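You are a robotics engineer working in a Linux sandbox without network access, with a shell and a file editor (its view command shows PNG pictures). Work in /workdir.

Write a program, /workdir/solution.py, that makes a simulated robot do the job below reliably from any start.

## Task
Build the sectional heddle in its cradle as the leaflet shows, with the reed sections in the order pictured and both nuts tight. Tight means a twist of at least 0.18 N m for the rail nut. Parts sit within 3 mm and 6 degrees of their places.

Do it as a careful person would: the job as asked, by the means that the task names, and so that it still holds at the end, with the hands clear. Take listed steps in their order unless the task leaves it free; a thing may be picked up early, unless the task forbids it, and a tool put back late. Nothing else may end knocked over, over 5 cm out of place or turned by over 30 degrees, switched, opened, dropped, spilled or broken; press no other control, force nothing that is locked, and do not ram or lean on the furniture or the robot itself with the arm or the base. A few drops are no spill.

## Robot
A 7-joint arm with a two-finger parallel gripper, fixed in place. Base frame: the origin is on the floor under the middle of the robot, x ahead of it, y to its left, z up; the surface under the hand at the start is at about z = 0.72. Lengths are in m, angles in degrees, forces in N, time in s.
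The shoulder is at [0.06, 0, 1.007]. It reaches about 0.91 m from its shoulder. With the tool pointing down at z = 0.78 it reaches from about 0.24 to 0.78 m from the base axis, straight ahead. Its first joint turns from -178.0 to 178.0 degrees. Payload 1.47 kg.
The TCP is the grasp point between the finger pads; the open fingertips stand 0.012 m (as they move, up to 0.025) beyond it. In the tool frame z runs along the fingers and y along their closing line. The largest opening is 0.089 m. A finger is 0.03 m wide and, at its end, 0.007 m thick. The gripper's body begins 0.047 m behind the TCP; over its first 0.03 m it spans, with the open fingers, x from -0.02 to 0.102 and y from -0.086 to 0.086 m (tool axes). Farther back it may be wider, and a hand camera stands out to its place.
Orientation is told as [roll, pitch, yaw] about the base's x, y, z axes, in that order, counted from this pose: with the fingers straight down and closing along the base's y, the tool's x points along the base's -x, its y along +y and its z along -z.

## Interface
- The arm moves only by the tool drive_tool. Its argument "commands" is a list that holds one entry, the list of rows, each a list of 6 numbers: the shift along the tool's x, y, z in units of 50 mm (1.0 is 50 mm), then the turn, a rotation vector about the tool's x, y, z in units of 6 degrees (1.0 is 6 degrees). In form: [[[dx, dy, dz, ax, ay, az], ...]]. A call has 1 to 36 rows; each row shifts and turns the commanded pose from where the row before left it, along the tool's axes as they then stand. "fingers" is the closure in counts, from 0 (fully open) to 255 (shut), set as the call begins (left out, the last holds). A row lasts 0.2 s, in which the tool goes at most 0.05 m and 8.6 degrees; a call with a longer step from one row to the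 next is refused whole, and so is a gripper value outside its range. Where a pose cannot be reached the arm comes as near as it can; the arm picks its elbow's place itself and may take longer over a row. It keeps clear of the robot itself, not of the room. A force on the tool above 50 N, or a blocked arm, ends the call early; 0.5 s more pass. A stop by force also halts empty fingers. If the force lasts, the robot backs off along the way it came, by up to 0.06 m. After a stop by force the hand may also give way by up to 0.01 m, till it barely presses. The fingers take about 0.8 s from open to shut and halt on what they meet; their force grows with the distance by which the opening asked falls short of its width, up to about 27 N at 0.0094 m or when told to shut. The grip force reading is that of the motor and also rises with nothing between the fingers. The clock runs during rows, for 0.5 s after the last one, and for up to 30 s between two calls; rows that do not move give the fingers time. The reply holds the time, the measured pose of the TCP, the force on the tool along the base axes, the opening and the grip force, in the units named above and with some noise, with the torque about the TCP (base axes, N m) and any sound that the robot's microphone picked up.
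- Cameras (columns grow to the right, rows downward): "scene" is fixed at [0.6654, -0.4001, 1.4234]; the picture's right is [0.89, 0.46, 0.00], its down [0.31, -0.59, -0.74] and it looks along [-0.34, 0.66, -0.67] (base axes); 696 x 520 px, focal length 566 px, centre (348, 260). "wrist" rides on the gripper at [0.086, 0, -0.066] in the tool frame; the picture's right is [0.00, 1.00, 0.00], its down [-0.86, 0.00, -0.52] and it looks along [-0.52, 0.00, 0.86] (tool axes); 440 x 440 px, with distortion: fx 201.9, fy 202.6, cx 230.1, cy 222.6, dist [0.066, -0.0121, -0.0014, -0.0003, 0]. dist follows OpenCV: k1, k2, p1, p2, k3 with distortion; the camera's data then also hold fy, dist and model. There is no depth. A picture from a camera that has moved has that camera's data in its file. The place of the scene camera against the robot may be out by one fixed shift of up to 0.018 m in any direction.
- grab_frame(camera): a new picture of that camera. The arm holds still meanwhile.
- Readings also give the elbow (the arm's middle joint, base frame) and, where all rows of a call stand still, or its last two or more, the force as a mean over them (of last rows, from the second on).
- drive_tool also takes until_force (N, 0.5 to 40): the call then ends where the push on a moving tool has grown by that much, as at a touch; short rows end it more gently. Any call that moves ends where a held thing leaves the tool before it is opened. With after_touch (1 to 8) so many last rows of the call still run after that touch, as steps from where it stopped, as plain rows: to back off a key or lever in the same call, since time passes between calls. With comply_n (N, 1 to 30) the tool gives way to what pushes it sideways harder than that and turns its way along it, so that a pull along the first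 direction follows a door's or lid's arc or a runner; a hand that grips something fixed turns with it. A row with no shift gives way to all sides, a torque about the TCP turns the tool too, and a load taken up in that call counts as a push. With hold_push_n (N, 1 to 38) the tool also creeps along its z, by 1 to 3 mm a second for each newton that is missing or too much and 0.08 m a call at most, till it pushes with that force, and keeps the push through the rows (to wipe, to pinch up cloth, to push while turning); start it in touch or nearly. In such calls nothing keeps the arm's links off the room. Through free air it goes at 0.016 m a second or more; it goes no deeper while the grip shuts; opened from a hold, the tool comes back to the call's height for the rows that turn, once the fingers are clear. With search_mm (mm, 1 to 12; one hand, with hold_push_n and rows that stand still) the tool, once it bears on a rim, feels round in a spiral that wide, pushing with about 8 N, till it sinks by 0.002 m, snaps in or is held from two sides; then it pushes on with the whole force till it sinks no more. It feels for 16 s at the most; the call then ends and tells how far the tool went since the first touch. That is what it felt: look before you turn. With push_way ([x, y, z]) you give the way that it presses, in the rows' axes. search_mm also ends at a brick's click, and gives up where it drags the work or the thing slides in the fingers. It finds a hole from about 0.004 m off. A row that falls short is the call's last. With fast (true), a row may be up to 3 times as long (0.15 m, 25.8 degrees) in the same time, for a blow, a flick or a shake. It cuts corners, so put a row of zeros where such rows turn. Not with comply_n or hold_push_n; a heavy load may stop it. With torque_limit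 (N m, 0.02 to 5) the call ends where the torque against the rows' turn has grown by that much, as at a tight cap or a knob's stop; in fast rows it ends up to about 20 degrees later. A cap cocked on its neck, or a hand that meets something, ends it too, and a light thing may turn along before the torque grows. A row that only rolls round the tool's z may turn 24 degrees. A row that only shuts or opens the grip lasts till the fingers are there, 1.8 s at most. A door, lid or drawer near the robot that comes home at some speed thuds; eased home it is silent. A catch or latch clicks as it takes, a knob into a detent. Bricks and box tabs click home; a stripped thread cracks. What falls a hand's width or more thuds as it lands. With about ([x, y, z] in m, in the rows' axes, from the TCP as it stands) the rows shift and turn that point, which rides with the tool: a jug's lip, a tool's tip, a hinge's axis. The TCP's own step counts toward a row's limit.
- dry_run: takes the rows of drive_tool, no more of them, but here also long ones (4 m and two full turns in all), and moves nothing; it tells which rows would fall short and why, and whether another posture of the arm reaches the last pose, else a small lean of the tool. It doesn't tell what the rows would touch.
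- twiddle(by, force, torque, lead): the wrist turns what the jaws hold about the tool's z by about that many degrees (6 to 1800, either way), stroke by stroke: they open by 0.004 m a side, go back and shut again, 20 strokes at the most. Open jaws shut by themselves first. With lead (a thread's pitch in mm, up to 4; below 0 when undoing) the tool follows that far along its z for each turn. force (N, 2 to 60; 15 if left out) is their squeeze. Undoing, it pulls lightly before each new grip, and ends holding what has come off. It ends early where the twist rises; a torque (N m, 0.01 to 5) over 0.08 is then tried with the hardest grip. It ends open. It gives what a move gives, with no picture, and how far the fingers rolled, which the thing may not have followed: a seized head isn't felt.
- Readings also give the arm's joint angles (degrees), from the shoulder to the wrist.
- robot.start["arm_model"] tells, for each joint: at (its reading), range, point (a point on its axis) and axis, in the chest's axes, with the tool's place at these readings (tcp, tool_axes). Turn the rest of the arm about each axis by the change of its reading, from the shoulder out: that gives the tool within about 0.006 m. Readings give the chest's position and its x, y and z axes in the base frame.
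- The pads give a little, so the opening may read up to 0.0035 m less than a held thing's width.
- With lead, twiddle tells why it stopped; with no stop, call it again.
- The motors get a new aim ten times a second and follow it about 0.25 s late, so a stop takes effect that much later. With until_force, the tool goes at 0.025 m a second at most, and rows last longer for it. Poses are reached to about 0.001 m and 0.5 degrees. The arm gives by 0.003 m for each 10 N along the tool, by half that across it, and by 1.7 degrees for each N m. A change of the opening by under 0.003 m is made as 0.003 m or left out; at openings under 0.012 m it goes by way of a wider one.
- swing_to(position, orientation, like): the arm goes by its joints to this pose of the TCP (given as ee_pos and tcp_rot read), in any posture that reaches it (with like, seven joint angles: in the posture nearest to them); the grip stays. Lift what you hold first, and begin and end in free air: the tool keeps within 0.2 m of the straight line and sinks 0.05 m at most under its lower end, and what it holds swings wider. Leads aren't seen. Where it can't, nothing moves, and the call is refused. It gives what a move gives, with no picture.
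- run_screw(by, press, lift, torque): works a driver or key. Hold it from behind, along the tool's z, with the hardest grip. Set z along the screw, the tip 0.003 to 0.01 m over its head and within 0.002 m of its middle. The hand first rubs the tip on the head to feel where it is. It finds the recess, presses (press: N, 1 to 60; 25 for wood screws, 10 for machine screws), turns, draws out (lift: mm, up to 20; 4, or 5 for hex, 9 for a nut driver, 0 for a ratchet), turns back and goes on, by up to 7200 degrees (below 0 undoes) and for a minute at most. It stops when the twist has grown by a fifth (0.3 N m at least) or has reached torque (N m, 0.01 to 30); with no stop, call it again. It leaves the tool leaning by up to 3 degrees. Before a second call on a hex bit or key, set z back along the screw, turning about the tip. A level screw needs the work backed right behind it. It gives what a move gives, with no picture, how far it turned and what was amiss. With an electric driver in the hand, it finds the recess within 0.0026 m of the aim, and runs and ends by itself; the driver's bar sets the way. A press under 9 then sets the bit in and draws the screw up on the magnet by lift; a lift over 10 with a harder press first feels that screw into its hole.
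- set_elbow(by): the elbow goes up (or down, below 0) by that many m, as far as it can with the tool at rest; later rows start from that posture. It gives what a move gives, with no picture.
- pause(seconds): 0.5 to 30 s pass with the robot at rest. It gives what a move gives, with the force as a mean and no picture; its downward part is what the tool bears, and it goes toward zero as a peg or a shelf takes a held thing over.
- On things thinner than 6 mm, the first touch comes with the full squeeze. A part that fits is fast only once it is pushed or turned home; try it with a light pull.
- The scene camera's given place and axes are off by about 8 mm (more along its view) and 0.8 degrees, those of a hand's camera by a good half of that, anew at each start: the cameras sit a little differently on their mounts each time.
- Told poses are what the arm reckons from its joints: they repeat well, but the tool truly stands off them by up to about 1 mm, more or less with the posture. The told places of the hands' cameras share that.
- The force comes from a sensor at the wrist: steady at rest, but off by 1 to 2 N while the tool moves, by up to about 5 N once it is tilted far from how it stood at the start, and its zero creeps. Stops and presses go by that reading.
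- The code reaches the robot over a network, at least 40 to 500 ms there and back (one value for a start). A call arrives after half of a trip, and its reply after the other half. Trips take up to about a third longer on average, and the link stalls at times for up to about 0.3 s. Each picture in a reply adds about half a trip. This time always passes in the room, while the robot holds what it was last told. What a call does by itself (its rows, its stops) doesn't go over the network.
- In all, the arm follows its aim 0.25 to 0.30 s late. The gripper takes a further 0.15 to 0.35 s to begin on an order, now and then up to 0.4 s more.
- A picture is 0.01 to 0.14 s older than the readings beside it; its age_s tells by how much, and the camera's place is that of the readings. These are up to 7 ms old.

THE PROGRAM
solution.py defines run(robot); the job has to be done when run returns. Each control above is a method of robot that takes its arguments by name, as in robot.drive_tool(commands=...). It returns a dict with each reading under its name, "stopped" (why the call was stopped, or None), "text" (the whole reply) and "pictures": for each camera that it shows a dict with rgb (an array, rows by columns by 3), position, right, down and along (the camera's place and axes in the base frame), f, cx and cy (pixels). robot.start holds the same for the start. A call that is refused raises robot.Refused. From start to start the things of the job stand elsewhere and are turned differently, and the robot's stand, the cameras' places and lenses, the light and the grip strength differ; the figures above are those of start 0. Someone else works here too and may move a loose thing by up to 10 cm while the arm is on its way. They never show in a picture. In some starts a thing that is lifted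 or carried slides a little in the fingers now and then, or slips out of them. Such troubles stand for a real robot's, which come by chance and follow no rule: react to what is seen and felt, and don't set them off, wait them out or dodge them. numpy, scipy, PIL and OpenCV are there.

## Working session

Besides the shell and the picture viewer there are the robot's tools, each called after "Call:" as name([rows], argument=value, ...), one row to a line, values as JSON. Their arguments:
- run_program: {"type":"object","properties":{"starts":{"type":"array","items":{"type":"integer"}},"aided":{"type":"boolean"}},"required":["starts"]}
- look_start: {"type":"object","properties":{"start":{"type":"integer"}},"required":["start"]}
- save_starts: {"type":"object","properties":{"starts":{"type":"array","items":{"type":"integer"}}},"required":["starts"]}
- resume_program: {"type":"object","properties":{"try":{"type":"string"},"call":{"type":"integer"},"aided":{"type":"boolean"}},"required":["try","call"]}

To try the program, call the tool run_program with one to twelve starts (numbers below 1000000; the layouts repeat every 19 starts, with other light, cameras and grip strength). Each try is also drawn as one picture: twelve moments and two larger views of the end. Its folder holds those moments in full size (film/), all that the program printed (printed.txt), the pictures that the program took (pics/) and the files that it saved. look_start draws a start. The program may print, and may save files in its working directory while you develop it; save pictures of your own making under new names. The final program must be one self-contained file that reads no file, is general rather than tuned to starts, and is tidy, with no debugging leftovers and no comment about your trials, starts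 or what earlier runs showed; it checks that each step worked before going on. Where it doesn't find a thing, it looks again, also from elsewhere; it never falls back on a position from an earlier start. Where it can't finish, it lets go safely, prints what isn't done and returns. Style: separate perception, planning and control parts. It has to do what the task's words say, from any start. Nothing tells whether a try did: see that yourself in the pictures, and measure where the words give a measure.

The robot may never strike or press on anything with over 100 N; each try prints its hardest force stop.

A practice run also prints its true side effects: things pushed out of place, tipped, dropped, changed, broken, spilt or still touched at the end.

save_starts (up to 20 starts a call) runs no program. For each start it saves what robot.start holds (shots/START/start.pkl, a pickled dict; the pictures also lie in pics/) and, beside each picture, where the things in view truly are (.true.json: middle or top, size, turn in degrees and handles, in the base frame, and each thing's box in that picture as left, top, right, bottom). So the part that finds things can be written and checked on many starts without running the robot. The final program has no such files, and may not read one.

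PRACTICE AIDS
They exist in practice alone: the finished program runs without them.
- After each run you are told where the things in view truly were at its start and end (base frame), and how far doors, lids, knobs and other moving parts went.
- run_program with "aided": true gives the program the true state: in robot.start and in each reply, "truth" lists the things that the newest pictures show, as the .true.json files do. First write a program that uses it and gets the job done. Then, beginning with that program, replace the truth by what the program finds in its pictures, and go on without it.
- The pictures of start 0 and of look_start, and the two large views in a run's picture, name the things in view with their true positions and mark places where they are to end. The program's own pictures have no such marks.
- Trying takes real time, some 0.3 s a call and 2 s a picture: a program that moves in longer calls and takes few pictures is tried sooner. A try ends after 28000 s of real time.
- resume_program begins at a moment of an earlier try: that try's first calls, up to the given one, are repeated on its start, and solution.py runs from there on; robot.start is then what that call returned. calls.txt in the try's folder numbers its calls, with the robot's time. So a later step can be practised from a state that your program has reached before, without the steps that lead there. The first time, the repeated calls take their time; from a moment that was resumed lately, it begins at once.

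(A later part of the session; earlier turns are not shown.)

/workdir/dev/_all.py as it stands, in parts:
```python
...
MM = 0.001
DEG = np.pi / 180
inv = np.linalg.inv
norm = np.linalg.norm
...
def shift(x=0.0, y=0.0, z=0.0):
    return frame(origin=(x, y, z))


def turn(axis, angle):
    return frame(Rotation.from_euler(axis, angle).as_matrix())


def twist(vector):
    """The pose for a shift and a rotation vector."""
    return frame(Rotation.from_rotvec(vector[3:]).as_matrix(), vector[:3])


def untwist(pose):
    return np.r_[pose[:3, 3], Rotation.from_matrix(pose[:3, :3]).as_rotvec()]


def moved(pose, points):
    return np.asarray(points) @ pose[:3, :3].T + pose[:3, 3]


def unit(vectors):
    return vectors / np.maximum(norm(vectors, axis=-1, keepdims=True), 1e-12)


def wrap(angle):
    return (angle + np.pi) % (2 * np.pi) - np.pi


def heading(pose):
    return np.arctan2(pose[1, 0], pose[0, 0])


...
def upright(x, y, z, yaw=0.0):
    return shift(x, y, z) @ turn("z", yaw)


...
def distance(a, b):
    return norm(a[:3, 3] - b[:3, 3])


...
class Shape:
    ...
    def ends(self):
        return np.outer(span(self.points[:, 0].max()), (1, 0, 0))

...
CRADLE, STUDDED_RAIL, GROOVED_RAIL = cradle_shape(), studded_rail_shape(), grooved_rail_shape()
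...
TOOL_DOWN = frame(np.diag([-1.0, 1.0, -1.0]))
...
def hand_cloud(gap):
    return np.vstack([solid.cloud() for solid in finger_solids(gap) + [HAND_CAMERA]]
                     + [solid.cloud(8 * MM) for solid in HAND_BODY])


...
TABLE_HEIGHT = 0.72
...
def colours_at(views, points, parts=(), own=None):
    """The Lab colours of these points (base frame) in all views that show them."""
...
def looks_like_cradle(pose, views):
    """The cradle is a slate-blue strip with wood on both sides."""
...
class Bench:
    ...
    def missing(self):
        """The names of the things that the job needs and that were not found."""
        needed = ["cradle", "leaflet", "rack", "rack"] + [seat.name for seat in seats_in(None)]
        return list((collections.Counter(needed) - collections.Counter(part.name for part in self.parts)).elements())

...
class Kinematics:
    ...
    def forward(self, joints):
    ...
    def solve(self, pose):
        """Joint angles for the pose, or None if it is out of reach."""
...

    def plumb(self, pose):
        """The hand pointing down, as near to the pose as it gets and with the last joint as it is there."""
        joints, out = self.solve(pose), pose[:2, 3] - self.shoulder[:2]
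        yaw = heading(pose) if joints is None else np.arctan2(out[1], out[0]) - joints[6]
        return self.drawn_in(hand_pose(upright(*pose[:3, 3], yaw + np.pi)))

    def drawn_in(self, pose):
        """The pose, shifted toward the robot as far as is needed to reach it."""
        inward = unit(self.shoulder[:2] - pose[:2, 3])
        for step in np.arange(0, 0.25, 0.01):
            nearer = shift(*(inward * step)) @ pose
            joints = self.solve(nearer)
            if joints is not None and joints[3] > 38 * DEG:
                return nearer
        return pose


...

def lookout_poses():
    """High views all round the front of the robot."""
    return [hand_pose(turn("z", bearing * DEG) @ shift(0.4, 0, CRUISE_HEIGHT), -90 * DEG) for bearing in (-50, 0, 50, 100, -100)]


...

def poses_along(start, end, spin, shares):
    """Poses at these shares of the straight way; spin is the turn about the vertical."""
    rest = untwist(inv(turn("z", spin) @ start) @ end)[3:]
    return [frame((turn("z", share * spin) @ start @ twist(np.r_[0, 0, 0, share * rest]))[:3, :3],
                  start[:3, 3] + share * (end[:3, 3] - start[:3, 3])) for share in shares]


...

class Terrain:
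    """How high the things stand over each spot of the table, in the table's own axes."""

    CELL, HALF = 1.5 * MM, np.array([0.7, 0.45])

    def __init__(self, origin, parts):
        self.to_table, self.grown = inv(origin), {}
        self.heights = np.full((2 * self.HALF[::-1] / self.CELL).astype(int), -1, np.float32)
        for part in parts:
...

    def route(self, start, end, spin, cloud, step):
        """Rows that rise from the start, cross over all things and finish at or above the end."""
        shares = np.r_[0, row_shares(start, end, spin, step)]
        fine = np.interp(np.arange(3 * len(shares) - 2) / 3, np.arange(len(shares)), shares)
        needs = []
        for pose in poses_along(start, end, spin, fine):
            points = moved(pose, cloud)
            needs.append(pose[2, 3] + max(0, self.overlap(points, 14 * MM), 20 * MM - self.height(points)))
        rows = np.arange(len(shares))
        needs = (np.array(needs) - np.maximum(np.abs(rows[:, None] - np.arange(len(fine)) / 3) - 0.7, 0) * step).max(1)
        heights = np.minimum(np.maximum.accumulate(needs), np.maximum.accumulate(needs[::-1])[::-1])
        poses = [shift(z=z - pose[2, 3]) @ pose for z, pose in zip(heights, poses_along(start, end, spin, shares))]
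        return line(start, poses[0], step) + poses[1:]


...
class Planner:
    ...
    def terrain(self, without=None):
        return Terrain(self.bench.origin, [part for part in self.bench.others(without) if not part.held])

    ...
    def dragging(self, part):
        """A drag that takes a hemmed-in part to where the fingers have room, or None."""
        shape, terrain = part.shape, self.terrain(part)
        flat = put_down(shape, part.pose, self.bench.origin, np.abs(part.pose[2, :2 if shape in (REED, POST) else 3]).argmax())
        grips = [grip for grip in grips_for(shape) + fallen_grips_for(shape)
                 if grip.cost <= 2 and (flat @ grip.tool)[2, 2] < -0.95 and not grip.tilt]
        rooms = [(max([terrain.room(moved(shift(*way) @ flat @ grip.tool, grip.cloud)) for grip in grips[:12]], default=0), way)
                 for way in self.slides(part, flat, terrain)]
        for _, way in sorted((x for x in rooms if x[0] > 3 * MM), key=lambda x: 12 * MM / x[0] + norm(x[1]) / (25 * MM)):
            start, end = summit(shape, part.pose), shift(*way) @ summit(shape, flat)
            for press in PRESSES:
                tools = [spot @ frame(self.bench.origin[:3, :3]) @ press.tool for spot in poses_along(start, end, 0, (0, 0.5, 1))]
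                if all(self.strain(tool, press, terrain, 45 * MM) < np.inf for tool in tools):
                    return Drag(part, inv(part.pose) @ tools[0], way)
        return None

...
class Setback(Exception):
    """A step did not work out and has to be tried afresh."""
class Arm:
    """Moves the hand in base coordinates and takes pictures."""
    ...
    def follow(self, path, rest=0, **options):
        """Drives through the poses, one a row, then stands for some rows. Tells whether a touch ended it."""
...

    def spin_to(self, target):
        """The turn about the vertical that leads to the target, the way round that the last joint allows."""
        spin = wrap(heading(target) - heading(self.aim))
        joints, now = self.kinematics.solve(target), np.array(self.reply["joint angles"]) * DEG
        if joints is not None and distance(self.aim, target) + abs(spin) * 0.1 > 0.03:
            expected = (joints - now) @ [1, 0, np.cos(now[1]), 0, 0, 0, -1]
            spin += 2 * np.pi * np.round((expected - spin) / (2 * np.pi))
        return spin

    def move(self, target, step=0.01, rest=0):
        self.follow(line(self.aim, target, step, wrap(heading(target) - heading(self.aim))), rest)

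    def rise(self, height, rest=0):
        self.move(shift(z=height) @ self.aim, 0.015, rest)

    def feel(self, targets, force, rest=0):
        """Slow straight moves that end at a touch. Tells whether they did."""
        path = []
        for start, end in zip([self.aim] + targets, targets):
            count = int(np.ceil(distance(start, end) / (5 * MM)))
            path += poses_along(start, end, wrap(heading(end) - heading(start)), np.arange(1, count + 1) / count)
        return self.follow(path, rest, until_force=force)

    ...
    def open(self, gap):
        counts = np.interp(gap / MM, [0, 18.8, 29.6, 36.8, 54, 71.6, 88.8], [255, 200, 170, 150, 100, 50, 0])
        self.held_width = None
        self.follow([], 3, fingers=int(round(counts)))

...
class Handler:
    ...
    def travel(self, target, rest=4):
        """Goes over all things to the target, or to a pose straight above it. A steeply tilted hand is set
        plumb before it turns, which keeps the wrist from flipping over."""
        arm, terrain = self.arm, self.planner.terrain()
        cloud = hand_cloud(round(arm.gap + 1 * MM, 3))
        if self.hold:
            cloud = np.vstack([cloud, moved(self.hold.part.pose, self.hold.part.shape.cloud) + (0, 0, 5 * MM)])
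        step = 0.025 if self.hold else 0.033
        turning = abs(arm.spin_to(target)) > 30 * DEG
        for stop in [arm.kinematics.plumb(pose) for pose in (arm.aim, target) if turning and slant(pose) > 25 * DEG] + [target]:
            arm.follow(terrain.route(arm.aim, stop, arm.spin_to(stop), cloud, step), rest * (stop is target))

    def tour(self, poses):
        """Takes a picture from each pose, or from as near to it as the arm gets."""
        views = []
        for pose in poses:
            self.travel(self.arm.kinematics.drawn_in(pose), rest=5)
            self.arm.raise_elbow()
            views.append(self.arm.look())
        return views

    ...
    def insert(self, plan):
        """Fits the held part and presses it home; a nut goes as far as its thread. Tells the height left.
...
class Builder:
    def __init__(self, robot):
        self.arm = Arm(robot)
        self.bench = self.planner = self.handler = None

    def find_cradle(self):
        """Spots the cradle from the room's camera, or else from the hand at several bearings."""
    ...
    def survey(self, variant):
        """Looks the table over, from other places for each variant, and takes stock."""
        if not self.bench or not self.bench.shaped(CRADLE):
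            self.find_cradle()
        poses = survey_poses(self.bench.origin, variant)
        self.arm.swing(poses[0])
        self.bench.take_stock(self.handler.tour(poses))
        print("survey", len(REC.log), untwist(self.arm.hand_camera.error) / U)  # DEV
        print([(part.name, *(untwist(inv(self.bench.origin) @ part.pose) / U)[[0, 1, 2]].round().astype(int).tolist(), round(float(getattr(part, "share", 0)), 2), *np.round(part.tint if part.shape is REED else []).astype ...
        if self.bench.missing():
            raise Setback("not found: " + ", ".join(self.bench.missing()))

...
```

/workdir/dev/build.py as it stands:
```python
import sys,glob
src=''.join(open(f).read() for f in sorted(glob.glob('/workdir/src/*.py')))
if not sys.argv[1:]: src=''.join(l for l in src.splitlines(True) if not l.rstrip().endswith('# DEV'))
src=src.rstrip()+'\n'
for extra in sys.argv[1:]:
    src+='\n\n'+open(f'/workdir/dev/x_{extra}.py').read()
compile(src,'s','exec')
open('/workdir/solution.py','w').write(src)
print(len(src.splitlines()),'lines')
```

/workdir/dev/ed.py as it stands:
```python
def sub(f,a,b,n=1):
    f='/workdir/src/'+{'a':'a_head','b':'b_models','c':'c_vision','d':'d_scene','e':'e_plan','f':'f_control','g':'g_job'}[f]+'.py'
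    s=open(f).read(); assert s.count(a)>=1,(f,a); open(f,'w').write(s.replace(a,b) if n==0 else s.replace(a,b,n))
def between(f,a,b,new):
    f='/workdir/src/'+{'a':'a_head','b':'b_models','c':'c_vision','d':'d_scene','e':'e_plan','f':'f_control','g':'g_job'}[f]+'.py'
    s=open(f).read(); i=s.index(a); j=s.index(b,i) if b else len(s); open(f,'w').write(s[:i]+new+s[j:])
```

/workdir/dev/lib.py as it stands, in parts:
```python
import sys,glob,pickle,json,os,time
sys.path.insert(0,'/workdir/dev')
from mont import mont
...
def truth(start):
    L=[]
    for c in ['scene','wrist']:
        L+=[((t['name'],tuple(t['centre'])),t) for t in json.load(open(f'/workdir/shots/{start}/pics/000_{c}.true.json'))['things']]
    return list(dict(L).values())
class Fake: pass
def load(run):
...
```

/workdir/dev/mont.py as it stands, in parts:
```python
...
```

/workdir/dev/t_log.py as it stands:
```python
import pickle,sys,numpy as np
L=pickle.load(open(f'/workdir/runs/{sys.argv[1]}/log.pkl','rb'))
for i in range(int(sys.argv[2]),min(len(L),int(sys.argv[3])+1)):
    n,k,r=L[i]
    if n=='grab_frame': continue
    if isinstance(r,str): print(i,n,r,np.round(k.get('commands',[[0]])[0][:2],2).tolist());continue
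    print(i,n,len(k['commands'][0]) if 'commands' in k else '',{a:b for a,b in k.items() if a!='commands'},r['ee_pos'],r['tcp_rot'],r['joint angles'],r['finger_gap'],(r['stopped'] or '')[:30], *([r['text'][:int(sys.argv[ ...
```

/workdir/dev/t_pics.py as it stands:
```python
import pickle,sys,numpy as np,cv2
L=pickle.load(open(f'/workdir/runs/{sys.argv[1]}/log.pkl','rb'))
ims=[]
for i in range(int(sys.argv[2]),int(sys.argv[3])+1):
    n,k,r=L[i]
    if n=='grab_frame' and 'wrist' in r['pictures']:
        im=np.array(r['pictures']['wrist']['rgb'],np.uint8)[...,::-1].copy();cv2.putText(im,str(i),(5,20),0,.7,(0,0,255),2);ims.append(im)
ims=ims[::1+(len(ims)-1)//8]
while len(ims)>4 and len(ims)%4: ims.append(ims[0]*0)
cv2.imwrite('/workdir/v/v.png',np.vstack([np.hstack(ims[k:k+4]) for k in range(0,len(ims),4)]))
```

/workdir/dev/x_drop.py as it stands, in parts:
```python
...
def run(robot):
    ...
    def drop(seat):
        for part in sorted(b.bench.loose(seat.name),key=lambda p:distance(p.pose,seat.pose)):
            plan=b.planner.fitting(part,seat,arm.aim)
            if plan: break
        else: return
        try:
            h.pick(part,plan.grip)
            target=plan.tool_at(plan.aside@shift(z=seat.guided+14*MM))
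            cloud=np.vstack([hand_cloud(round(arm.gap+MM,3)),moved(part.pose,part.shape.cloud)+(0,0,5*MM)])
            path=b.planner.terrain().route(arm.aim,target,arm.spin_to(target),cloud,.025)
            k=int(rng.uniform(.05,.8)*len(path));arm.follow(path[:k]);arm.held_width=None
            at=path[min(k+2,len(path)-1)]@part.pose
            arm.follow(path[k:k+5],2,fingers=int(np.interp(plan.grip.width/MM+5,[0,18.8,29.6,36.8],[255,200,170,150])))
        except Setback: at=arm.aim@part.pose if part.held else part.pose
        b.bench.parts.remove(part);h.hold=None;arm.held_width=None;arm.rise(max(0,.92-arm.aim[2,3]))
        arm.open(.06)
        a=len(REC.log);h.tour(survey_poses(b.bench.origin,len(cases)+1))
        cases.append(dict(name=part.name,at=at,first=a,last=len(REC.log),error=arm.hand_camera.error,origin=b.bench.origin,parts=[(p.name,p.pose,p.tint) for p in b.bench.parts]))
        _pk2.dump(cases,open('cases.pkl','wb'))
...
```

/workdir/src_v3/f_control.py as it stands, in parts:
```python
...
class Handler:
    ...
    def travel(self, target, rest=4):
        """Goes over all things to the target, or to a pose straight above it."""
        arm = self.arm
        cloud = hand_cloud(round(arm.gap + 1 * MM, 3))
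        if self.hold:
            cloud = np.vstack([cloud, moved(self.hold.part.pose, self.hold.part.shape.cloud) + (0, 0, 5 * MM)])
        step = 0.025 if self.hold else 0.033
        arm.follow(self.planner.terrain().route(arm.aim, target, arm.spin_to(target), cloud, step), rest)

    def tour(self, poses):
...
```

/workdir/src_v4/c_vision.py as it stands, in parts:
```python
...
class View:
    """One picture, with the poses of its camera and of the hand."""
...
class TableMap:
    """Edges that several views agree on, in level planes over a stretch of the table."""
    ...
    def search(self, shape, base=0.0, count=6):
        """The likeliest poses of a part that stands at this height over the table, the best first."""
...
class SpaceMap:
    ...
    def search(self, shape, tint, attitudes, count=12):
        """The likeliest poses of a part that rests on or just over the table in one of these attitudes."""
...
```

```bash
cd /workdir && grep -n "heading(\|poses_along\|row_shares\|line(" src/*.py | grep -v "b_models" | cut -c1-190; cat > /tmp/e1.py <<'EOF'
import sys; sys.path.insert(0,'/workdir/dev')
from ed import *
between('e','    def plumb(self, pose):','    def drawn_in','''    def spin(self, start, end):
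        """How far the hand turns about the vertical on the way from one set of joint angles to another."""
        yaws = np.unwrap([attitude(self.forward(joints)[0])[2] for joints in np.linspace(start, end, 9)])
        return yaws[-1] - yaws[0]

''')
sub('e','''def lookout_poses():''','''def attitude(tool):
    """How the hand is turned: its tilt from plumb as a level rotation vector, then its yaw."""
    _, _, z, w = Rotation.from_matrix((tool @ inv(TOOL_DOWN))[:3, :3]).as_quat()
    yaw = wrap(2 * np.arctan2(z, w))
    return np.r_[untwist(tool @ inv(turn("z", yaw) @ TOOL_DOWN))[3:5], yaw]


def lookout_poses():''')
between('e','def poses_along(','class Terrain','''def turning(start, end, spin):
    """The change of the hand's attitude, with the yaw going the way round that is nearest to the spin."""
    change = attitude(end) - attitude(start)
    return np.r_[change[:2], spin + wrap(change[2] - spin)]


def poses_along(start, end, shares, spin=0.0):
    """The hand's poses at these shares of the straight way."""
    attitudes = attitude(start) + np.outer(shares, turning(start, end, spin))
    origins = start[:3, 3] + np.outer(shares, (end - start)[:3, 3])
    return [twist(np.r_[origin, x, y, 0]) @ turn("z", yaw) @ TOOL_DOWN for origin, (x, y, yaw) in zip(origins, attitudes)]


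def row_shares(start, end, step, spin):
    """The share of the way that is done after each row, eased at both ends."""
    length = max(distance(start, end) / step, norm(turning(start, end, spin)) / (8 * DEG))
    speeds = np.r_[0.25, 0.6, np.ones(int(np.ceil(length)) - 1), 0.6, 0.25] if length > 0.5 else np.ones(1)
    return np.cumsum(speeds) / speeds.sum()


def line(start, end, step, spin=0.0):
    return poses_along(start, end, row_shares(start, end, step, spin), spin)


''')
sub('e','def route(self, start, end, spin, cloud, step):','def route(self, start, end, step, spin, cloud):')
sub('e','row_shares(start, end, spin, step)]','row_shares(start, end, step, spin)]')
sub('e','poses_along(start, end, spin, fine)','poses_along(start, end, fine, spin)')
sub('e','poses_along(start, end, spin, shares))]','poses_along(start, end, shares, spin))]')
sub('e','for spot in poses_along(start, end, 0, (0, 0.5, 1))]','for spot in np.linspace(start, end, 3)]')
between('f','    def spin_to(self, target):','    def rise(','''    def spin_to(self, target):
        """About what turn round the vertical leads to the target, the way that the last joint allows."""
        joints = self.kinematics.solve(target)
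        if joints is None or distance(self.aim, target) + norm(turning(self.aim, target, 0)) * 0.1 < 0.03:
            return 0.0
        return self.kinematics.spin(np.array(self.reply["joint angles"]) * DEG, joints)

    def move(self, target, step=0.01, rest=0):
        self.follow(line(self.aim, target, step), rest)

''')
sub('f','poses_along(start, end, wrap(heading(end) - heading(start)), np.arange(1, count + 1) / count)','poses_along(start, end, np.arange(1, count + 1) / count)')
between('f','        """Goes over all things to the target','    def tour(','''        """Goes over all things to the target, or to a pose straight above it."""
        arm, step = self.arm, 0.025 if self.hold else 0.033
        cloud = hand_cloud(round(arm.gap + 1 * MM, 3))
        if self.hold:
            cloud = np.vstack([cloud, moved(self.hold.part.pose, self.hold.part.shape.cloud) + (0, 0, 5 * MM)])
        arm.follow(self.planner.terrain().route(arm.aim, target, step, arm.spin_to(target), cloud), rest)

''')
sub('g','''        self.bench = self.planner = self.handler = None
''','''        self.bench = self.planner = self.handler = None
        self.searches = 0
''')
sub('g','''        """Looks the table over, from other places for each variant, and takes stock."""''','''        """Looks the table over, from other places for each variant, and takes stock. A part that several
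        searches do not find may lie under another one, so the work then goes on as far as it can."""''')
sub('g','''        if self.bench.missing():
            raise Setback("not found: " + ", ".join(self.bench.missing()))''','''        missing = self.bench.missing()
        self.searches = self.searches + 1 if missing else 0
        if 0 < self.searches < 4 or {"cradle", "leaflet"} & set(missing):
            raise Setback("not found: " + ", ".join(missing))''')
EOF
python3 /tmp/e1.py; sed -i 's/route(arm.aim,target,arm.spin_to(target),cloud,.025)/route(arm.aim,target,.025,arm.spin_to(target),cloud)/' dev/x_drop.py
cat > /tmp/t4.py <<'EOF'
import sys; sys.path.insert(0,'/workdir/dev')
from lib import *
rng=np.random.default_rng(0);worst=0;err=0
for _ in range(400):
    A,B=[twist(np.r_[rng.normal(size=3)*.01,unit(rng.normal(size=2))*rng.uniform(0,62)*DEG,0])@turn('z',rng.uniform(-4,4))@TOOL_DOWN for _ in range(2)]
    P=[A]+line(A,B,.03,rng.uniform(-5,5))
    worst=max(worst,max(norm(untwist(inv(a)@b)[3:]) for a,b in zip(P,P[1:])));err=max(err,np.abs(P[-1]-B).max(),np.abs(poses_along(A,B,[0])[0]-A).max())
print(worst/DEG,err)
EOF
python3 /tmp/t4.py
```

```text
src/a_head.py:65:def heading(pose):
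src/a_head.py:78:    return upright(*pose[:3, 3], heading(pose))
src/c_vision.py:307:    return [outline for outline in (Outline(part, view, parts) for view in views) if len(outline.points) > 3]
src/d_scene.py:358:        outline = Outline(self.part, view, parts)
src/e_plan.py:34:        joints = np.array([bearing, 20 * DEG, 0, 100 * DEG, 0, 60 * DEG, wrap(bearing - heading(pose))])
src/e_plan.py:54:        yaw = heading(pose) if joints is None else np.arctan2(out[1], out[0]) - joints[6]
src/e_plan.py:97:def poses_along(start, end, spin, shares):
src/e_plan.py:104:def row_shares(start, end, spin, step):
src/e_plan.py:112:def line(start, end, step, spin=0.0):
src/e_plan.py:113:    return poses_along(start, end, spin, row_shares(start, end, spin, step))
src/e_plan.py:163:        shares = np.r_[0, row_shares(start, end, spin, step)]
src/e_plan.py:166:        for pose in poses_along(start, end, spin, fine):
src/e_plan.py:172:        poses = [shift(z=z - pose[2, 3]) @ pose for z, pose in zip(heights, poses_along(start, end, spin, shares))]
src/e_plan.py:173:        return line(start, poses[0], step) + poses[1:]
src/e_plan.py:397:                    total = cost + dislike + np.abs(wrap(np.diff([heading(x) for x in (hand, tool, there)]))).sum() / np.pi
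src/e_plan.py:501:                tools = [spot @ frame(self.bench.origin[:3, :3]) @ press.tool for spot in poses_along(start, end, 0, (0, 0.5, 1))]
src/f_control.py:78:        spin = wrap(heading(target) - heading(self.aim))
src/f_control.py:86:        self.follow(line(self.aim, target, step, wrap(heading(target) - heading(self.aim))), rest)
src/f_control.py:96:            path += poses_along(start, end, wrap(heading(end) - heading(start)), np.arange(1, count + 1) / count)
src/f_control.py:141:        self.follow(line(self.aim, target, 0.03, self.spin_to(target)), 1)
src/f_control.py:327:        arm.follow(line(arm.aim, shift(*drag.way) @ arm.aim, 2.5 * MM), hold_push_n=DRAG_FORCE, push_way=(-arm.aim[2, :3]).tolist())
src/f_control.py:378:            place = upright(*nut.pose[:3, 3], heading(arm.aim) - heading(grip.tool))
src/g_job.py:42:        print("   grip", plan.part.name, round(heading(inv(self.bench.origin) @ plan.part.pose @ plan.grip.tool) / DEG), round(heading(plan.turned @ plan.grip.tool) / DEG), r
8.511312503710466 1.6653345369377348e-15
```

```bash
cd /workdir && cat > /tmp/e1.py <<'EOF'
import sys; sys.path.insert(0,'/workdir/dev')
from ed import *
sub('e','''    length = max(distance(start, end) / step, norm(turning(start, end, spin)) / (8 * DEG))''','''    *tilt, yaw = turning(start, end, spin)
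    length = max(distance(start, end) / step, (norm(tilt) + abs(yaw)) / (8 * DEG))''')
EOF
python3 /tmp/e1.py; python3 /tmp/t4.py; grep -n "levelled" src/*.py; python3 dev/build.py seed rec res one
```

```text
7.75673636855746 1.6653345369377348e-15
src/a_head.py:77:def levelled(pose):
src/c_vision.py:329:        axes = np.eye(4) if isinstance(thing, Camera) else thing.pose if thing.held else inv(levelled(thing.pose)) @ thing.pose
2358 lines
```

Call:
resume_program(try="012_start1", call=41, aided=true)

```text
start 1: the program ran to its end; ended at 360 s after 93 calls; force stops 0; side effects: none; picture: runs/032_start1/film.png
truly, at the start (base frame, m): studded rail middle [0.429, 0.56, 0.789], turned -39.0 degrees; blue reed section middle [0.205, 0.679, 0.775], turned -45.0 degrees; white reed section middle [0.633, 0.357, 0.775], turned -45.0 degrees; yellow reed section middle [0.099, 0.573, 0.775], turned -45.0 degrees; yellow reed section middle [0.527, 0.251, 0.775], turned -45.0 degrees; white reed section middle [0.258, 0.732, 0.775], turned -45.0 degrees; blue reed section middle [0.474, 0.198, 0.775], turned -45.0 degrees; end post middle [0.141, 0.764, 0.759], turned -45.0 degrees; end post middle [0.665, 0.241, 0.759], turned -45.0 degrees; grooved rail middle [0.324, 0.368, 0.731], turned 118.0 degrees; rail nut middle [0.055, 0.694, 0.726], turned -110.0 degrees; rail nut middle [0.589, 0.099, 0.726], turned -149.0 degrees; red reed section middle [0.152, 0.626, 0.775], turned -45.0 degrees; heddle cradle middle [0.382, 0.481, 0.73], turned -45.0 degrees
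truly, at the end (base frame, m): studded rail middle [0.382, 0.482, 0.797], turned -45.0 degrees; blue reed section middle [0.205, 0.679, 0.775], turned -45.0 degrees; white reed section middle [0.633, 0.357, 0.775], turned -45.0 degrees; yellow reed section middle [0.099, 0.573, 0.775], turned -45.0 degrees; yellow reed section middle [0.527, 0.251, 0.775], turned -45.0 degrees; blue reed section middle [0.474, 0.198, 0.775], turned -45.0 degrees; end post middle [0.665, 0.241, 0.759], turned -45.0 degrees; grooved rail middle [0.324, 0.368, 0.731], turned 118.0 degrees; rail nut middle [0.055, 0.694, 0.726], turned -110.0 degrees; rail nut middle [0.589, 0.099, 0.726], turned -149.0 degrees; heddle cradle middle [0.382, 0.481, 0.73], turned -45.0 degrees; sectional heddle leaflet middle [0.554, 0.654, 0.853], turned -45.0 degrees; red reed section middle [0.58, 0.304, 0.775], turned -45.0 degrees; red reed section middle [0.152, 0.626, 0.775], turned -45.0 degrees
Setback: the studded rail had to be stood up. | The heddle is built and tight.
cpu 61.786154414 calls 92
```

Call:
resume_program(try="014_start7", call=60, aided=true)

```text
start 7: the program ran to its end; ended at 622 s after 196 calls; force stops 0; side effects: none; picture: runs/033_start7/film.png
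truly, at the start (base frame, m): studded rail middle [0.505, 0.338, 0.789], turned -49.0 degrees; blue reed section middle [0.24, 0.502, 0.775], turned -45.0 degrees; white reed section middle [0.668, 0.181, 0.775], turned -45.0 degrees; yellow reed section middle [0.134, 0.396, 0.775], turned -45.0 degrees; yellow reed section middle [0.562, 0.074, 0.775], turned -45.0 degrees; white reed section middle [0.293, 0.555, 0.775], turned -45.0 degrees; blue reed section middle [0.509, 0.021, 0.775], turned -45.0 degrees; end post middle [0.177, 0.587, 0.759], turned -45.0 degrees; end post middle [0.7, 0.064, 0.759], turned -45.0 degrees; grooved rail middle [0.301, 0.205, 0.731], turned -51.0 degrees; rail nut middle [0.362, 0.249, 0.726], turned -122.0 degrees; rail nut middle [0.723, -0.004, 0.726], turned 64.0 degrees; heddle cradle middle [0.417, 0.304, 0.73], turned -45.0 degrees; red reed section middle [0.615, 0.128, 0.775], turned -45.0 degrees; red reed section middle [0.187, 0.449, 0.775], turned -45.0 degrees; sectional heddle leaflet middle [0.589, 0.477, 0.853], turned -45.0 degrees
truly, at the end (base frame, m): studded rail middle [0.418, 0.304, 0.797], turned -45.0 degrees; blue reed section middle [0.24, 0.502, 0.775], turned -45.0 degrees; white reed section middle [0.668, 0.181, 0.775], turned -45.0 degrees; yellow reed section middle [0.134, 0.396, 0.775], turned -45.0 degrees; yellow reed section middle [0.562, 0.074, 0.775], turned -45.0 degrees; white reed section middle [0.293, 0.555, 0.775], turned -45.0 degrees; blue reed section middle [0.509, 0.021, 0.775], turned -45.0 degrees; end post middle [0.177, 0.587, 0.759], turned -45.0 degrees; end post middle [0.7, 0.064, 0.759], turned -45.0 degrees; grooved rail middle [0.301, 0.205, 0.731],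 turned -51.0 degrees; rail nut middle [0.362, 0.249, 0.726], turned -122.0 degrees; rail nut middle [0.723, -0.004, 0.726], turned 64.0 degrees; heddle cradle middle [0.417, 0.304, 0.73], turned -45.0 degrees; sectional heddle leaflet middle [0.59, 0.477, 0.853], turned -45.0 degrees; red reed section middle [0.615, 0.128, 0.775], turned -45.0 degrees; red reed section middle [0.187, 0.449, 0.775], turned -45.0 degrees
Setback: the arm falls short of its aim. | Setback: the cradle is not in sight. | Setback: the arm falls short of its aim. | Setback: the studded rail had to be stood up. | The heddle is built and tight.
cpu 151.262852147 calls 195
```

```bash
cd /workdir && grep -v "^   confirm\|^   hold\|^   miss" runs/033_start7/out.txt | cut -c1-250 | head -40; cd dev; python3 t_log.py 033_start7 1 24 0 | cut -c1-200;  python3 t_log.py 033_start7 60 75 0 | cut -c1-200; python3 t_pics.py 033_start7 0 24
```

```text
   REFUSED swing_to it found no way there; nothing moved
Setback: the arm falls short of its aim.
29
Setback: the cradle is not in sight.
56
   REFUSED swing_to it found no way there; nothing moved
Setback: the arm falls short of its aim.
81
   elbow [38.5, 14.6, -33.5, 107.8, 9.3, 60.2, -42.7] [0.1691, 0.0501, 1.28] [0.5804, 0.0709, 0.9298]
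   elbow [38.5, 14.6, -33.5, 107.8, 9.3, 60.2, -42.7] [0.1691, 0.0501, 1.28] [0.5804, 0.0709, 0.9298] 401.1
   elbow [53.2, 19.3, -49.9, 111.8, 4.1, 46.4, 49.1] [0.1691, 0.0789, 1.272] [0.6149, 0.0339, 0.92]
   elbow [41.2, 15.9, -36.5, 111.8, -3.3, 46.4, 54.2] [0.1711, 0.0561, 1.2771] [0.6149, 0.0343, 0.92] 408.8
leaflet 0.14413992430771558 79 88
survey 132 [ 1.5  -0.29  5.89  0.03 -0.21 -0.27]
[('cradle', 0, 0, 0, 0.79), ('grooved rail', -11, -152, 0, 0.91), ('leaflet', 0, 144, 0, 0.0), ('red reed', 265, 15, 2, 0.76, 73, 54), ('red reed', 265, 90, 2, 0.71, 30, 37), ('yellow reed', 265, -60, 2, 0.7, 15, 68), ('yellow reed', -265, 90, 5, 0.6
studded rail 428.8 132
fallen [  20.13   46.65   11.8    -0.35 -102.11 -148.06]
   [139] drive_tool stopped: stopped in row 5: the force on the tool changed by as much as was asked; the commanded pose now lies on the row's line, as far along as the tool got F=[-1.3, -0.7, 1.1]
Setback: the studded rail had to be stood up.
142
   elbow [46.8, 7.8, -40.1, 120.8, -10.5, 44.6, 59.7] [0.1391, 0.035, 1.2921] [0.5765, 0.0331, 0.9213]
   elbow [46.8, 7.8, -40.1, 120.8, -10.5, 44.6, 59.7] [0.1391, 0.035, 1.2921] [0.5765, 0.0331, 0.9213] 545.7
survey 172 [ 1.36 -0.23  5.94  0.04 -0.18 -0.27]
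[('cradle', 0, 0, 0, 0.79), ('leaflet', 0, 144, 0, 0.0), ('red reed', 265, 15, 2, 0.76, 73, 54), ('white reed', 265, 89, 3, 0.71, 30, 37), ('yellow reed', 265, -60, 2, 0.7, 15, 68), ('white reed', -265, 90, 5, 0.66, 9, 19), ('blue reed', 266, -135, 1
studded rail 565.7 172
   grip studded rail 5 0 0 [ 0.    0.   31.42] to [0.01 0.   8.03 0.02 0.01 0.  ]
   closed 0.026 [ 0.48  0.41 -0.33  0.03  0.23 -0.18]
   left [ 0.83 -0.35  4.35  0.12 -0.12  0.04] [0.2, 0.3, -1.6] [-0.02, 0.07, 0.01]
   [190] drive_tool stopped: stopped in row 2: the force on the tool changed by as much as was asked; the commanded pose now lies on the row's line, as far along as the tool got F=[-0.1, 0.2, -0.2]
   left [ 0.58 -0.16 -0.07  0.22 -0.02  0.07] [-0.1, 0.2, -0.2] [-0.02, 0.16, 0.08]
   shows studded rail 0.93 [ 0.6   0.12 -0.23  0.25 -0.09  0.06] 
The heddle is built and tight.
1 drive_tool 15 {} [0.5396, 0.1628, 1.0795] [-0.3, -17.7, 135.1] [32.4, 15.0, -25.5, 80.8, 20.6, 96.4, 52.3] 0.0596  
2 swing_to  {'position': [0.2571150438746157, -0.3064177772475912, 1.08], 'orientation': [0.0, 0.0, -140.0], 'like': [-57.25810187654471, -22.139607413128704, 0.0, 120.27681893008251, 0.00123899814457
3 drive_tool 2 {} [0.2569, -0.3062, 1.0792] [0.1, 0.1, -140.0] [-56.7, -22.2, -0.4, 120.4, -0.1, 81.7, -97.2] 0.0596  
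6 drive_tool 1 {} [0.257, -0.3064, 1.0804] [0.1, 0.1, -140.0] [-56.7, -22.2, -0.5, 120.2, -0.1, 81.9, -97.1] 0.0596  
7 swing_to  {'position': [0.4, 0.0, 1.08], 'orientation': [0.0, 0.0, -89.99999999999999], 'like': [-0.041284293775582716, -26.81886380668581, 0.0, 123.91534017308861, 0.0010889008704367095, 82.9095918
8 drive_tool 2 {} [0.4, -0.0002, 1.0807] [-0.1, 0.1, -90.1] [0.9, -26.8, -0.8, 123.7, -0.3, 83.1, -89.6] 0.0596  
11 drive_tool 1 {} [0.4001, -0.0002, 1.0807] [-0.1, 0.1, -90.1] [0.9, -26.8, -0.8, 123.7, -0.3, 83.1, -89.6] 0.0596  
12 swing_to  {'position': [0.2571150438746157, 0.3064177772475912, 1.08], 'orientation': [0.0, 0.0, -39.99999999999998], 'like': [57.20960086842465, -22.20558702456309, 0.0, 120.33129990622946, 0.0012
13 drive_tool 2 {} [0.2569, 0.3051, 1.08] [-0.1, 0.1, -40.0] [57.7, -22.3, -0.5, 120.3, 0.0, 82.0, -82.7] 0.0596  
16 drive_tool 1 {} [0.2569, 0.3052, 1.08] [-0.1, 0.1, -40.0] [57.7, -22.3, -0.5, 120.3, 0.0, 82.0, -82.7] 0.0596  
17 swing_to  {'position': [-0.06945927106677212, 0.3939231012048833, 1.08], 'orientation': [0.0, 0.0, 10.000000000000009], 'like': [108.18180222685618, -12.48205847289307, 0.0, 111.60920693992418, 0.0
18 drive_tool 2 {} [-0.0692, 0.3941, 1.0799] [0.0, 0.0, 9.8] [107.4, -12.4, 0.7, 111.5, 0.2, 80.9, -81.8] 0.0596  
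21 drive_tool 1 {} [-0.0692, 0.3941, 1.0799] [0.0, 0.0, 9.8] [107.4, -12.4, 0.7, 111.5, 0.2, 80.9, -81.8] 0.0596  
22 swing_to  {'position': [-0.06945927106677212, -0.3939231012048833, 1.08], 'orientation': [0.0, 0.0, 170.0], 'like': [-108.1768284170297, -12.40890457792949, 0.0, 111.53829428630753, 0.0009523824456
23 drive_tool 2 {} [-0.0692, -0.3932, 1.0799] [0.0, 0.1, 170.2] [-103.6, -12.6, -4.1, 111.7, -0.8, 80.9, -97.6] 0.0596  
60 drive_tool 2 {} [0.2577, -0.3057, 1.0803] [-0.2, 0.2, -140.1] [-57.2, -22.0, -0.1, 120.0, 0.2, 82.2, -97.2] 0.0596  
63 drive_tool 1 {} [0.2575, -0.3057, 1.0802] [-0.2, 0.2, -140.1] [-57.2, -22.0, -0.1, 120.0, 0.2, 82.2, -97.2] 0.0596  
64 swing_to  {'position': [0.4, 0.0, 1.08], 'orientation': [0.0, 0.0, -89.99999999999999], 'like': [-0.041284293775582716, -26.81886380668581, 0.0, 123.91534017308861, 0.0010889008704367095, 82.909591
65 drive_tool 2 {} [0.4002, 0.0001, 1.0807] [0.0, -0.1, -90.2] [1.0, -26.8, -0.8, 123.8, -0.4, 83.0, -89.4] 0.0596  
68 drive_tool 1 {} [0.4002, 0.0001, 1.0807] [0.0, -0.1, -90.2] [1.0, -26.8, -0.8, 123.8, -0.4, 83.0, -89.4] 0.0596  
69 swing_to  {'position': [0.2571150438746157, 0.3064177772475912, 1.08], 'orientation': [0.0, 0.0, -39.99999999999998], 'like': [57.20960086842465, -22.20558702456309, 0.0, 120.33129990622946, 0.0012
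70 drive_tool 2 {} [0.256, 0.3068, 1.0802] [0.2, 0.2, -39.6] [58.0, -22.4, -0.5, 120.5, -0.1, 81.7, -82.8] 0.0596  
73 drive_tool 1 {} [0.256, 0.3067, 1.0801] [0.2, 0.1, -39.6] [58.0, -22.4, -0.5, 120.5, -0.1, 81.7, -82.8] 0.0596  
74 swing_to  {'position': [-0.06945927106677212, 0.3939231012048833, 1.08], 'orientation': [0.0, 0.0, 10.000000000000009], 'like': [108.18180222685618, -12.48205847289307, 0.0, 111.60920693992418, 0.0
75 drive_tool 2 {} [-0.0713, 0.3943, 1.0802] [0.3, -0.1, 10.0] [107.7, -12.5, 0.7, 111.6, 0.1, 80.6, -81.7] 0.0596  
```

View /workdir/v/v.png

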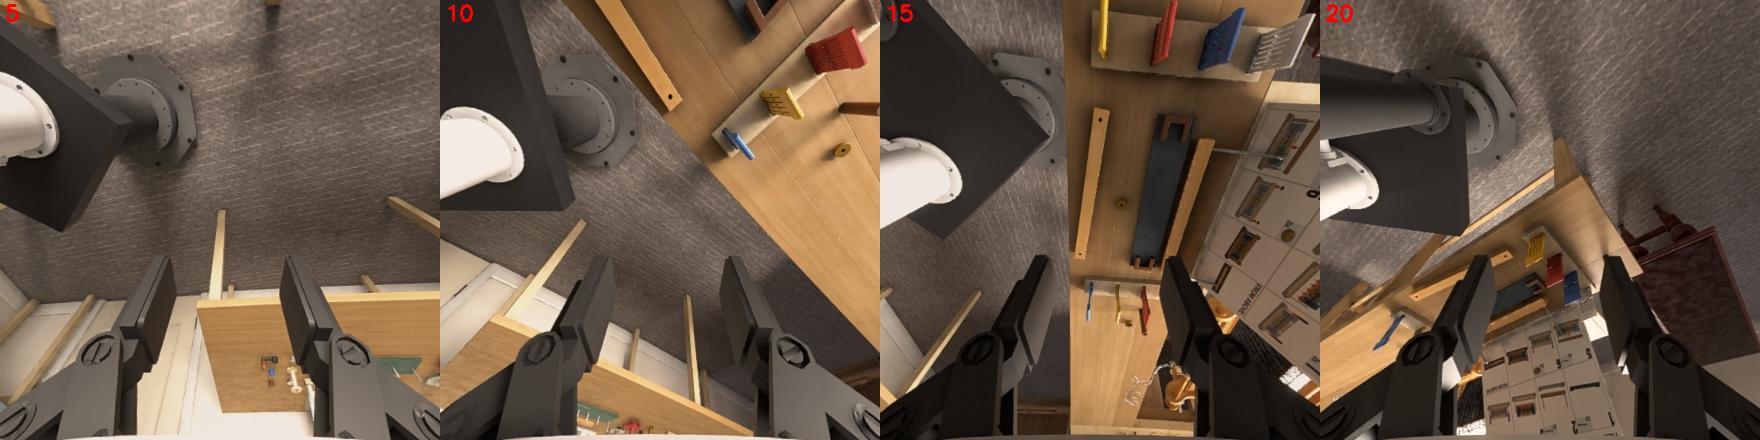

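```bash
cd /workdir/dev && cat > /tmp/t5.py <<'EOF'
import sys; sys.path.insert(0,'/workdir/dev')
from lib import *
arm,L,V=load('033_start7')
c=upright(.417,.304,.72,-45*DEG)
def test(view,c,tag):
    table = TableMap([view], shift(0.2, 0, TABLE_HEIGHT), (0.65, 0.85), cell=3 * MM)
    out=[]
    for k,pose in enumerate(table.search(CRADLE, count=25)):
        xs = np.linspace(-0.12, 0.12, 25)
        strips = [colours_at([view], moved(pose, np.c_[xs, y + 0 * xs, 0 * xs])) for y in (0, 0.047, -0.047)]
        ok=looks_like_cradle(pose,[view]); d=distance(pose,c)
        if d<.04 or ok: out.append((k,round(d*1000),bool(ok),[np.median(s,axis=0).round().tolist() if len(s) else None for s in strips]))
    print(tag,out[:3])
for i in sorted(V)[:10]: test(V[i],c,i)
for st in range(19):
    s=pickle.load(open(f'/workdir/shots/{st}/start.pkl','rb'));T=truth(st)
    cc=[t for t in T if t['name']=='heddle cradle'][0]
    r=Fake();r.start=s;a=Arm(r)
    test(View(s['pictures']['scene'],a.room_camera,a.gap,a.pose),upright(*cc['centre'][:2],.72),'st%d hand %d cradle %d r%.2f'%(st,np.arctan2(s['ee_pos'][1],s['ee_pos'][0])/DEG,np.arctan2(cc['centre'][1],cc['centre'][0])/DEG,norm(cc['centre'][:2])))
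EOF
python3 /tmp/t5.py | cut -c1-260; sed -n '/^class TableMap/,/^class SpaceMap/p' ../src/c_vision.py
```

```text
4 [(0, 16, False, [[24.0, 0.0, -1.0], [30.0, 7.0, 17.0], [4.0, 2.0, 3.0]]), (6, 16, False, [[24.0, 0.0, -1.0], [29.0, 7.0, 16.0], [5.0, 2.0, 3.0]]), (13, 28, False, [[25.0, 0.0, -1.0], [32.0, 7.0, 17.0], [4.0, 2.0, 3.0]])]
5 []
9 [(0, 16, False, [[24.0, 0.0, -1.0], [30.0, 7.0, 17.0], [4.0, 2.0, 3.0]]), (7, 16, False, [[24.0, 0.0, -1.0], [30.0, 7.0, 17.0], [5.0, 2.0, 3.0]]), (15, 28, False, [[25.0, 0.0, -1.0], [31.0, 7.0, 17.0], [4.0, 2.0, 3.0]])]
10 []
14 [(0, 16, False, [[24.0, 0.0, -1.0], [30.0, 7.0, 17.0], [4.0, 2.0, 3.0]]), (7, 16, False, [[24.0, 0.0, -1.0], [30.0, 7.0, 17.0], [5.0, 2.0, 4.0]]), (15, 28, False, [[25.0, 0.0, -1.0], [31.0, 7.0, 17.0], [5.0, 2.0, 3.0]])]
15 [(0, 3, False, [[16.0, -0.0, 0.0], [28.0, 8.0, 19.0], [4.0, 3.0, 5.0]]), (2, 40, False, [[16.0, -0.0, 1.0], [31.0, 8.0, 20.0], [5.0, 3.0, 5.0]]), (11, 18, False, [[16.0, -1.0, 0.0], [20.0, 2.0, 6.0], [43.0, 13.0, 29.0]])]
19 [(0, 16, False, [[24.0, 0.0, -1.0], [30.0, 7.0, 16.0], [4.0, 2.0, 3.0]]), (6, 16, False, [[24.0, 0.0, -1.0], [29.0, 7.0, 16.0], [5.0, 2.0, 3.0]]), (14, 28, False, [[25.0, 0.0, -1.0], [31.0, 7.0, 17.0], [5.0, 2.0, 3.0]])]
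20 [(18, 3, False, [[17.0, -1.0, 1.0], [28.0, 7.0, 19.0], [12.0, 4.0, 8.0]])]
24 [(0, 16, False, [[24.0, 0.0, -1.0], [30.0, 7.0, 17.0], [5.0, 2.0, 3.0]]), (17, 16, False, [[24.0, 0.0, -1.0], [29.0, 7.0, 17.0], [5.0, 2.0, 3.0]]), (23, 427, True, [[100.0, -0.0, 0.0], [64.0, 3.0, 8.0], [44.0, 8.0, 20.0]])]
25 []
st0 hand 70 cradle 36 r0.52 [(0, 21, True, [[32.0, -2.0, -2.0], [48.0, 9.0, 26.0], [40.0, 8.0, 22.0]]), (1, 13, True, [[32.0, -1.0, -2.0], [50.0, 9.0, 26.0], [39.0, 8.0, 21.0]]), (2, 35, True, [[32.0, -1.0, -2.0], [50.0, 9.0, 26.0], [39.0, 8.0, 21.0]])]
st1 hand 80 cradle 51 r0.61 [(0, 3, True, [[38.0, -3.0, -4.0], [56.0, 6.0, 27.0], [47.0, 6.0, 22.0]]), (1, 56, True, [[38.0, -3.0, -4.0], [57.0, 6.0, 27.0], [48.0, 7.0, 22.0]]), (2, 18, True, [[38.0, -3.0, -5.0], [58.0, 6.0, 27.0], [47.0, 6.0, 21.0]])]
st2 hand 40 cradle 58 r0.52 [(0, 17, True, [[43.0, -2.0, 5.0], [49.0, 8.0, 26.0], [47.0, 6.0, 21.0]]), (1, 24, True, [[43.0, -2.0, 5.0], [47.0, 8.0, 26.0], [47.0, 6.0, 21.0]]), (2, 43, True, [[43.0, -2.0, 5.0], [49.0, 8.0, 27.0], [48.0, 6.0, 21.0]])]
st3 hand -13 cradle 14 r0.48 [(0, 24, True, [[39.0, -1.0, -1.0], [48.0, 9.0, 25.0], [24.0, 6.0, 15.0]]), (2, 27, True, [[39.0, -1.0, -1.0], [47.0, 8.0, 24.0], [27.0, 6.0, 15.0]]), (3, 69, True, [[38.0, -2.0, -1.0], [47.0, 8.0, 23.0], [24.0, 6.0, 15.0]])]
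st4 hand 46 cradle 41 r0.51 [(0, 9, True, [[14.0, -1.0, 0.0], [24.0, 6.0, 16.0], [10.0, 4.0, 10.0]]), (3, 49, True, [[13.0, -1.0, 0.0], [22.0, 6.0, 16.0], [11.0, 4.0, 10.0]]), (16, 98, True, [[21.0, -1.0, 0.0], [30.0, 6.0, 18.0], [11.0, 4.0, 10.0]])]
st5 hand 55 cradle 52 r0.56 [(0, 27, True, [[29.0, -0.0, -1.0], [34.0, 6.0, 17.0], [33.0, 5.0, 12.0]]), (1, 42, True, [[30.0, -0.0, -1.0], [36.0, 6.0, 17.0], [33.0, 5.0, 11.0]]), (2, 67, True, [[31.0, -0.0, -1.0], [37.0, 6.0, 17.0], [33.0, 5.0, 12.0]])]
st6 hand -27 cradle 14 r0.48 [(0, 28, True, [[54.0, -2.0, -1.0], [46.0, 7.0, 22.0], [28.0, 4.0, 12.0]]), (1, 20, True, [[53.0, -2.0, -1.0], [46.0, 7.0, 23.0], [27.0, 4.0, 13.0]]), (3, 64, True, [[55.0, -2.0, -1.0], [47.0, 7.0, 24.0], [34.0, 3.0, 10.0]])]
st7 hand 20 cradle 36 r0.52 [(0, 16, True, [[23.0, 0.0, -1.0], [29.0, 6.0, 16.0], [22.0, 5.0, 10.0]]), (2, 52, True, [[26.0, 0.0, -1.0], [31.0, 7.0, 16.0], [20.0, 5.0, 9.0]]), (3, 119, True, [[28.0, 1.0, -0.0], [32.0, 6.0, 16.0], [19.0, 5.0, 10.0]])]
st8 hand 31 cradle -9 r0.47 [(0, 14, True, [[29.0, -1.0, 2.0], [42.0, 10.0, 26.0], [25.0, 7.0, 17.0]]), (1, 45, True, [[29.0, -1.0, 2.0], [41.0, 10.0, 25.0], [22.0, 7.0, 17.0]]), (2, 16, True, [[29.0, -1.0, 2.0], [41.0, 10.0, 25.0], [24.0, 7.0, 17.0]])]
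class TableMap:
    """Edges that several views agree on, in level planes over a stretch of the table."""

    def __init__(self, views, origin, half_size, cell=2 * MM):
        self.views, self.origin, self.cell = views, origin, cell
        self.low = -np.array(half_size)
        self.xs, self.ys = np.meshgrid(*[np.arange(-half, half, cell) for half in half_size])
        self.padded = [fft.next_fast_len(n + int(0.2 / cell)) for n in self.xs.shape]
        self.masks, self.spectra = [view.open_area() for view in views], {}

    def _spectrum(self, z):
        if z not in self.spectra:
            total, weights = 0, 0.5 if len(self.views) > 1 else 1e-3
            points = np.dstack([self.xs, self.ys, np.full(self.xs.shape, z)])
            for view, mask in zip(self.views, self.masks):
                pixels = view.pixels(moved(inv(view.pose) @ self.origin, points))
                du, dv = np.gradient(pixels, axis=1), np.gradient(pixels, axis=0)
                detail = np.abs(du[..., 0] * dv[..., 1] - du[..., 1] * dv[..., 0]) / np.maximum(
                    np.maximum(norm(du, axis=2), norm(dv, axis=2)), 1e-6)
                weight = np.minimum(detail / self.cell * 2 * MM, 1.2) ** 2 * view.inside(pixels) * sample(mask, pixels)
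                total, weights = total + weight * edge_field(sample(view.lab, pixels), 2.5), weights + weight
            self.spectra[z] = fft.fft2((total / weights).astype(np.complex64), self.padded)
        return self.spectra[z]

    def search(self, shape, base=0.0, count=6):
        """The likeliest poses of a part that stands at this height over the table, the best first."""
        points, tangents = shape.points[shape.telling], shape.tangents[shape.telling]
        spots = (points[:, 0] + 1j * points[:, 1]) / self.cell
        normals = -(tangents[:, 0] + 1j * tangents[:, 1]) ** 2 * balanced(tangents, np.ones(len(points)))
        levels = (points[:, 2] + base).round(4)
        yaws = [0.0] if shape.is_round else np.linspace(0, np.pi, int(np.pi * np.abs(spots).max() / 1.2), False)
        best, best_yaw = np.full(self.xs.shape, -1.0), np.zeros(self.xs.shape)
        for yaw in yaws:
            spin, product = np.exp(1j * yaw), 0
            for z in np.unique(levels):
                at, pattern = spots[levels == z] * spin, np.zeros(self.padded, np.complex64)
                np.add.at(pattern, (at.imag.round().astype(int), at.real.round().astype(int)),
                          normals[levels == z] * spin ** 2)
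                product = product + self._spectrum(z) * np.conj(fft.fft2(pattern))
            score = fft.ifft2(product).real[:best.shape[0], :best.shape[1]]
            best_yaw[score > best] = yaw
            best = np.maximum(best, score)
        found = []
        for _ in range(count):
            i = np.unravel_index(best.argmax(), best.shape)
            found.append(self.origin @ upright(self.xs[i], self.ys[i], base, best_yaw[i]))
            best[np.hypot(self.xs - self.xs[i], self.ys - self.ys[i]) < 15 * MM] = -1
        return found


def tints(lab):
    """Lab's a and b relative to the brightness, which light and shade hardly change."""
    return 100 * lab[..., 1:] / (lab[..., :1] + 16)


def likeness(tint, wanted):
    return np.exp(-0.5 * (((tint - np.array(wanted)) / (6, 11)) ** 2).sum(-1))


class SpaceMap:Traceback (most recent call last):
  File "/tmp/t5.py", line 17, in <module>
    cc=[t for t in T if t['name']=='heddle cradle'][0]
       ~~~~~~~~~~~~~~~~~~~~~~~~~~~~~~~~~~~~~~~~~~~~^^^
IndexError: list index out of range
```

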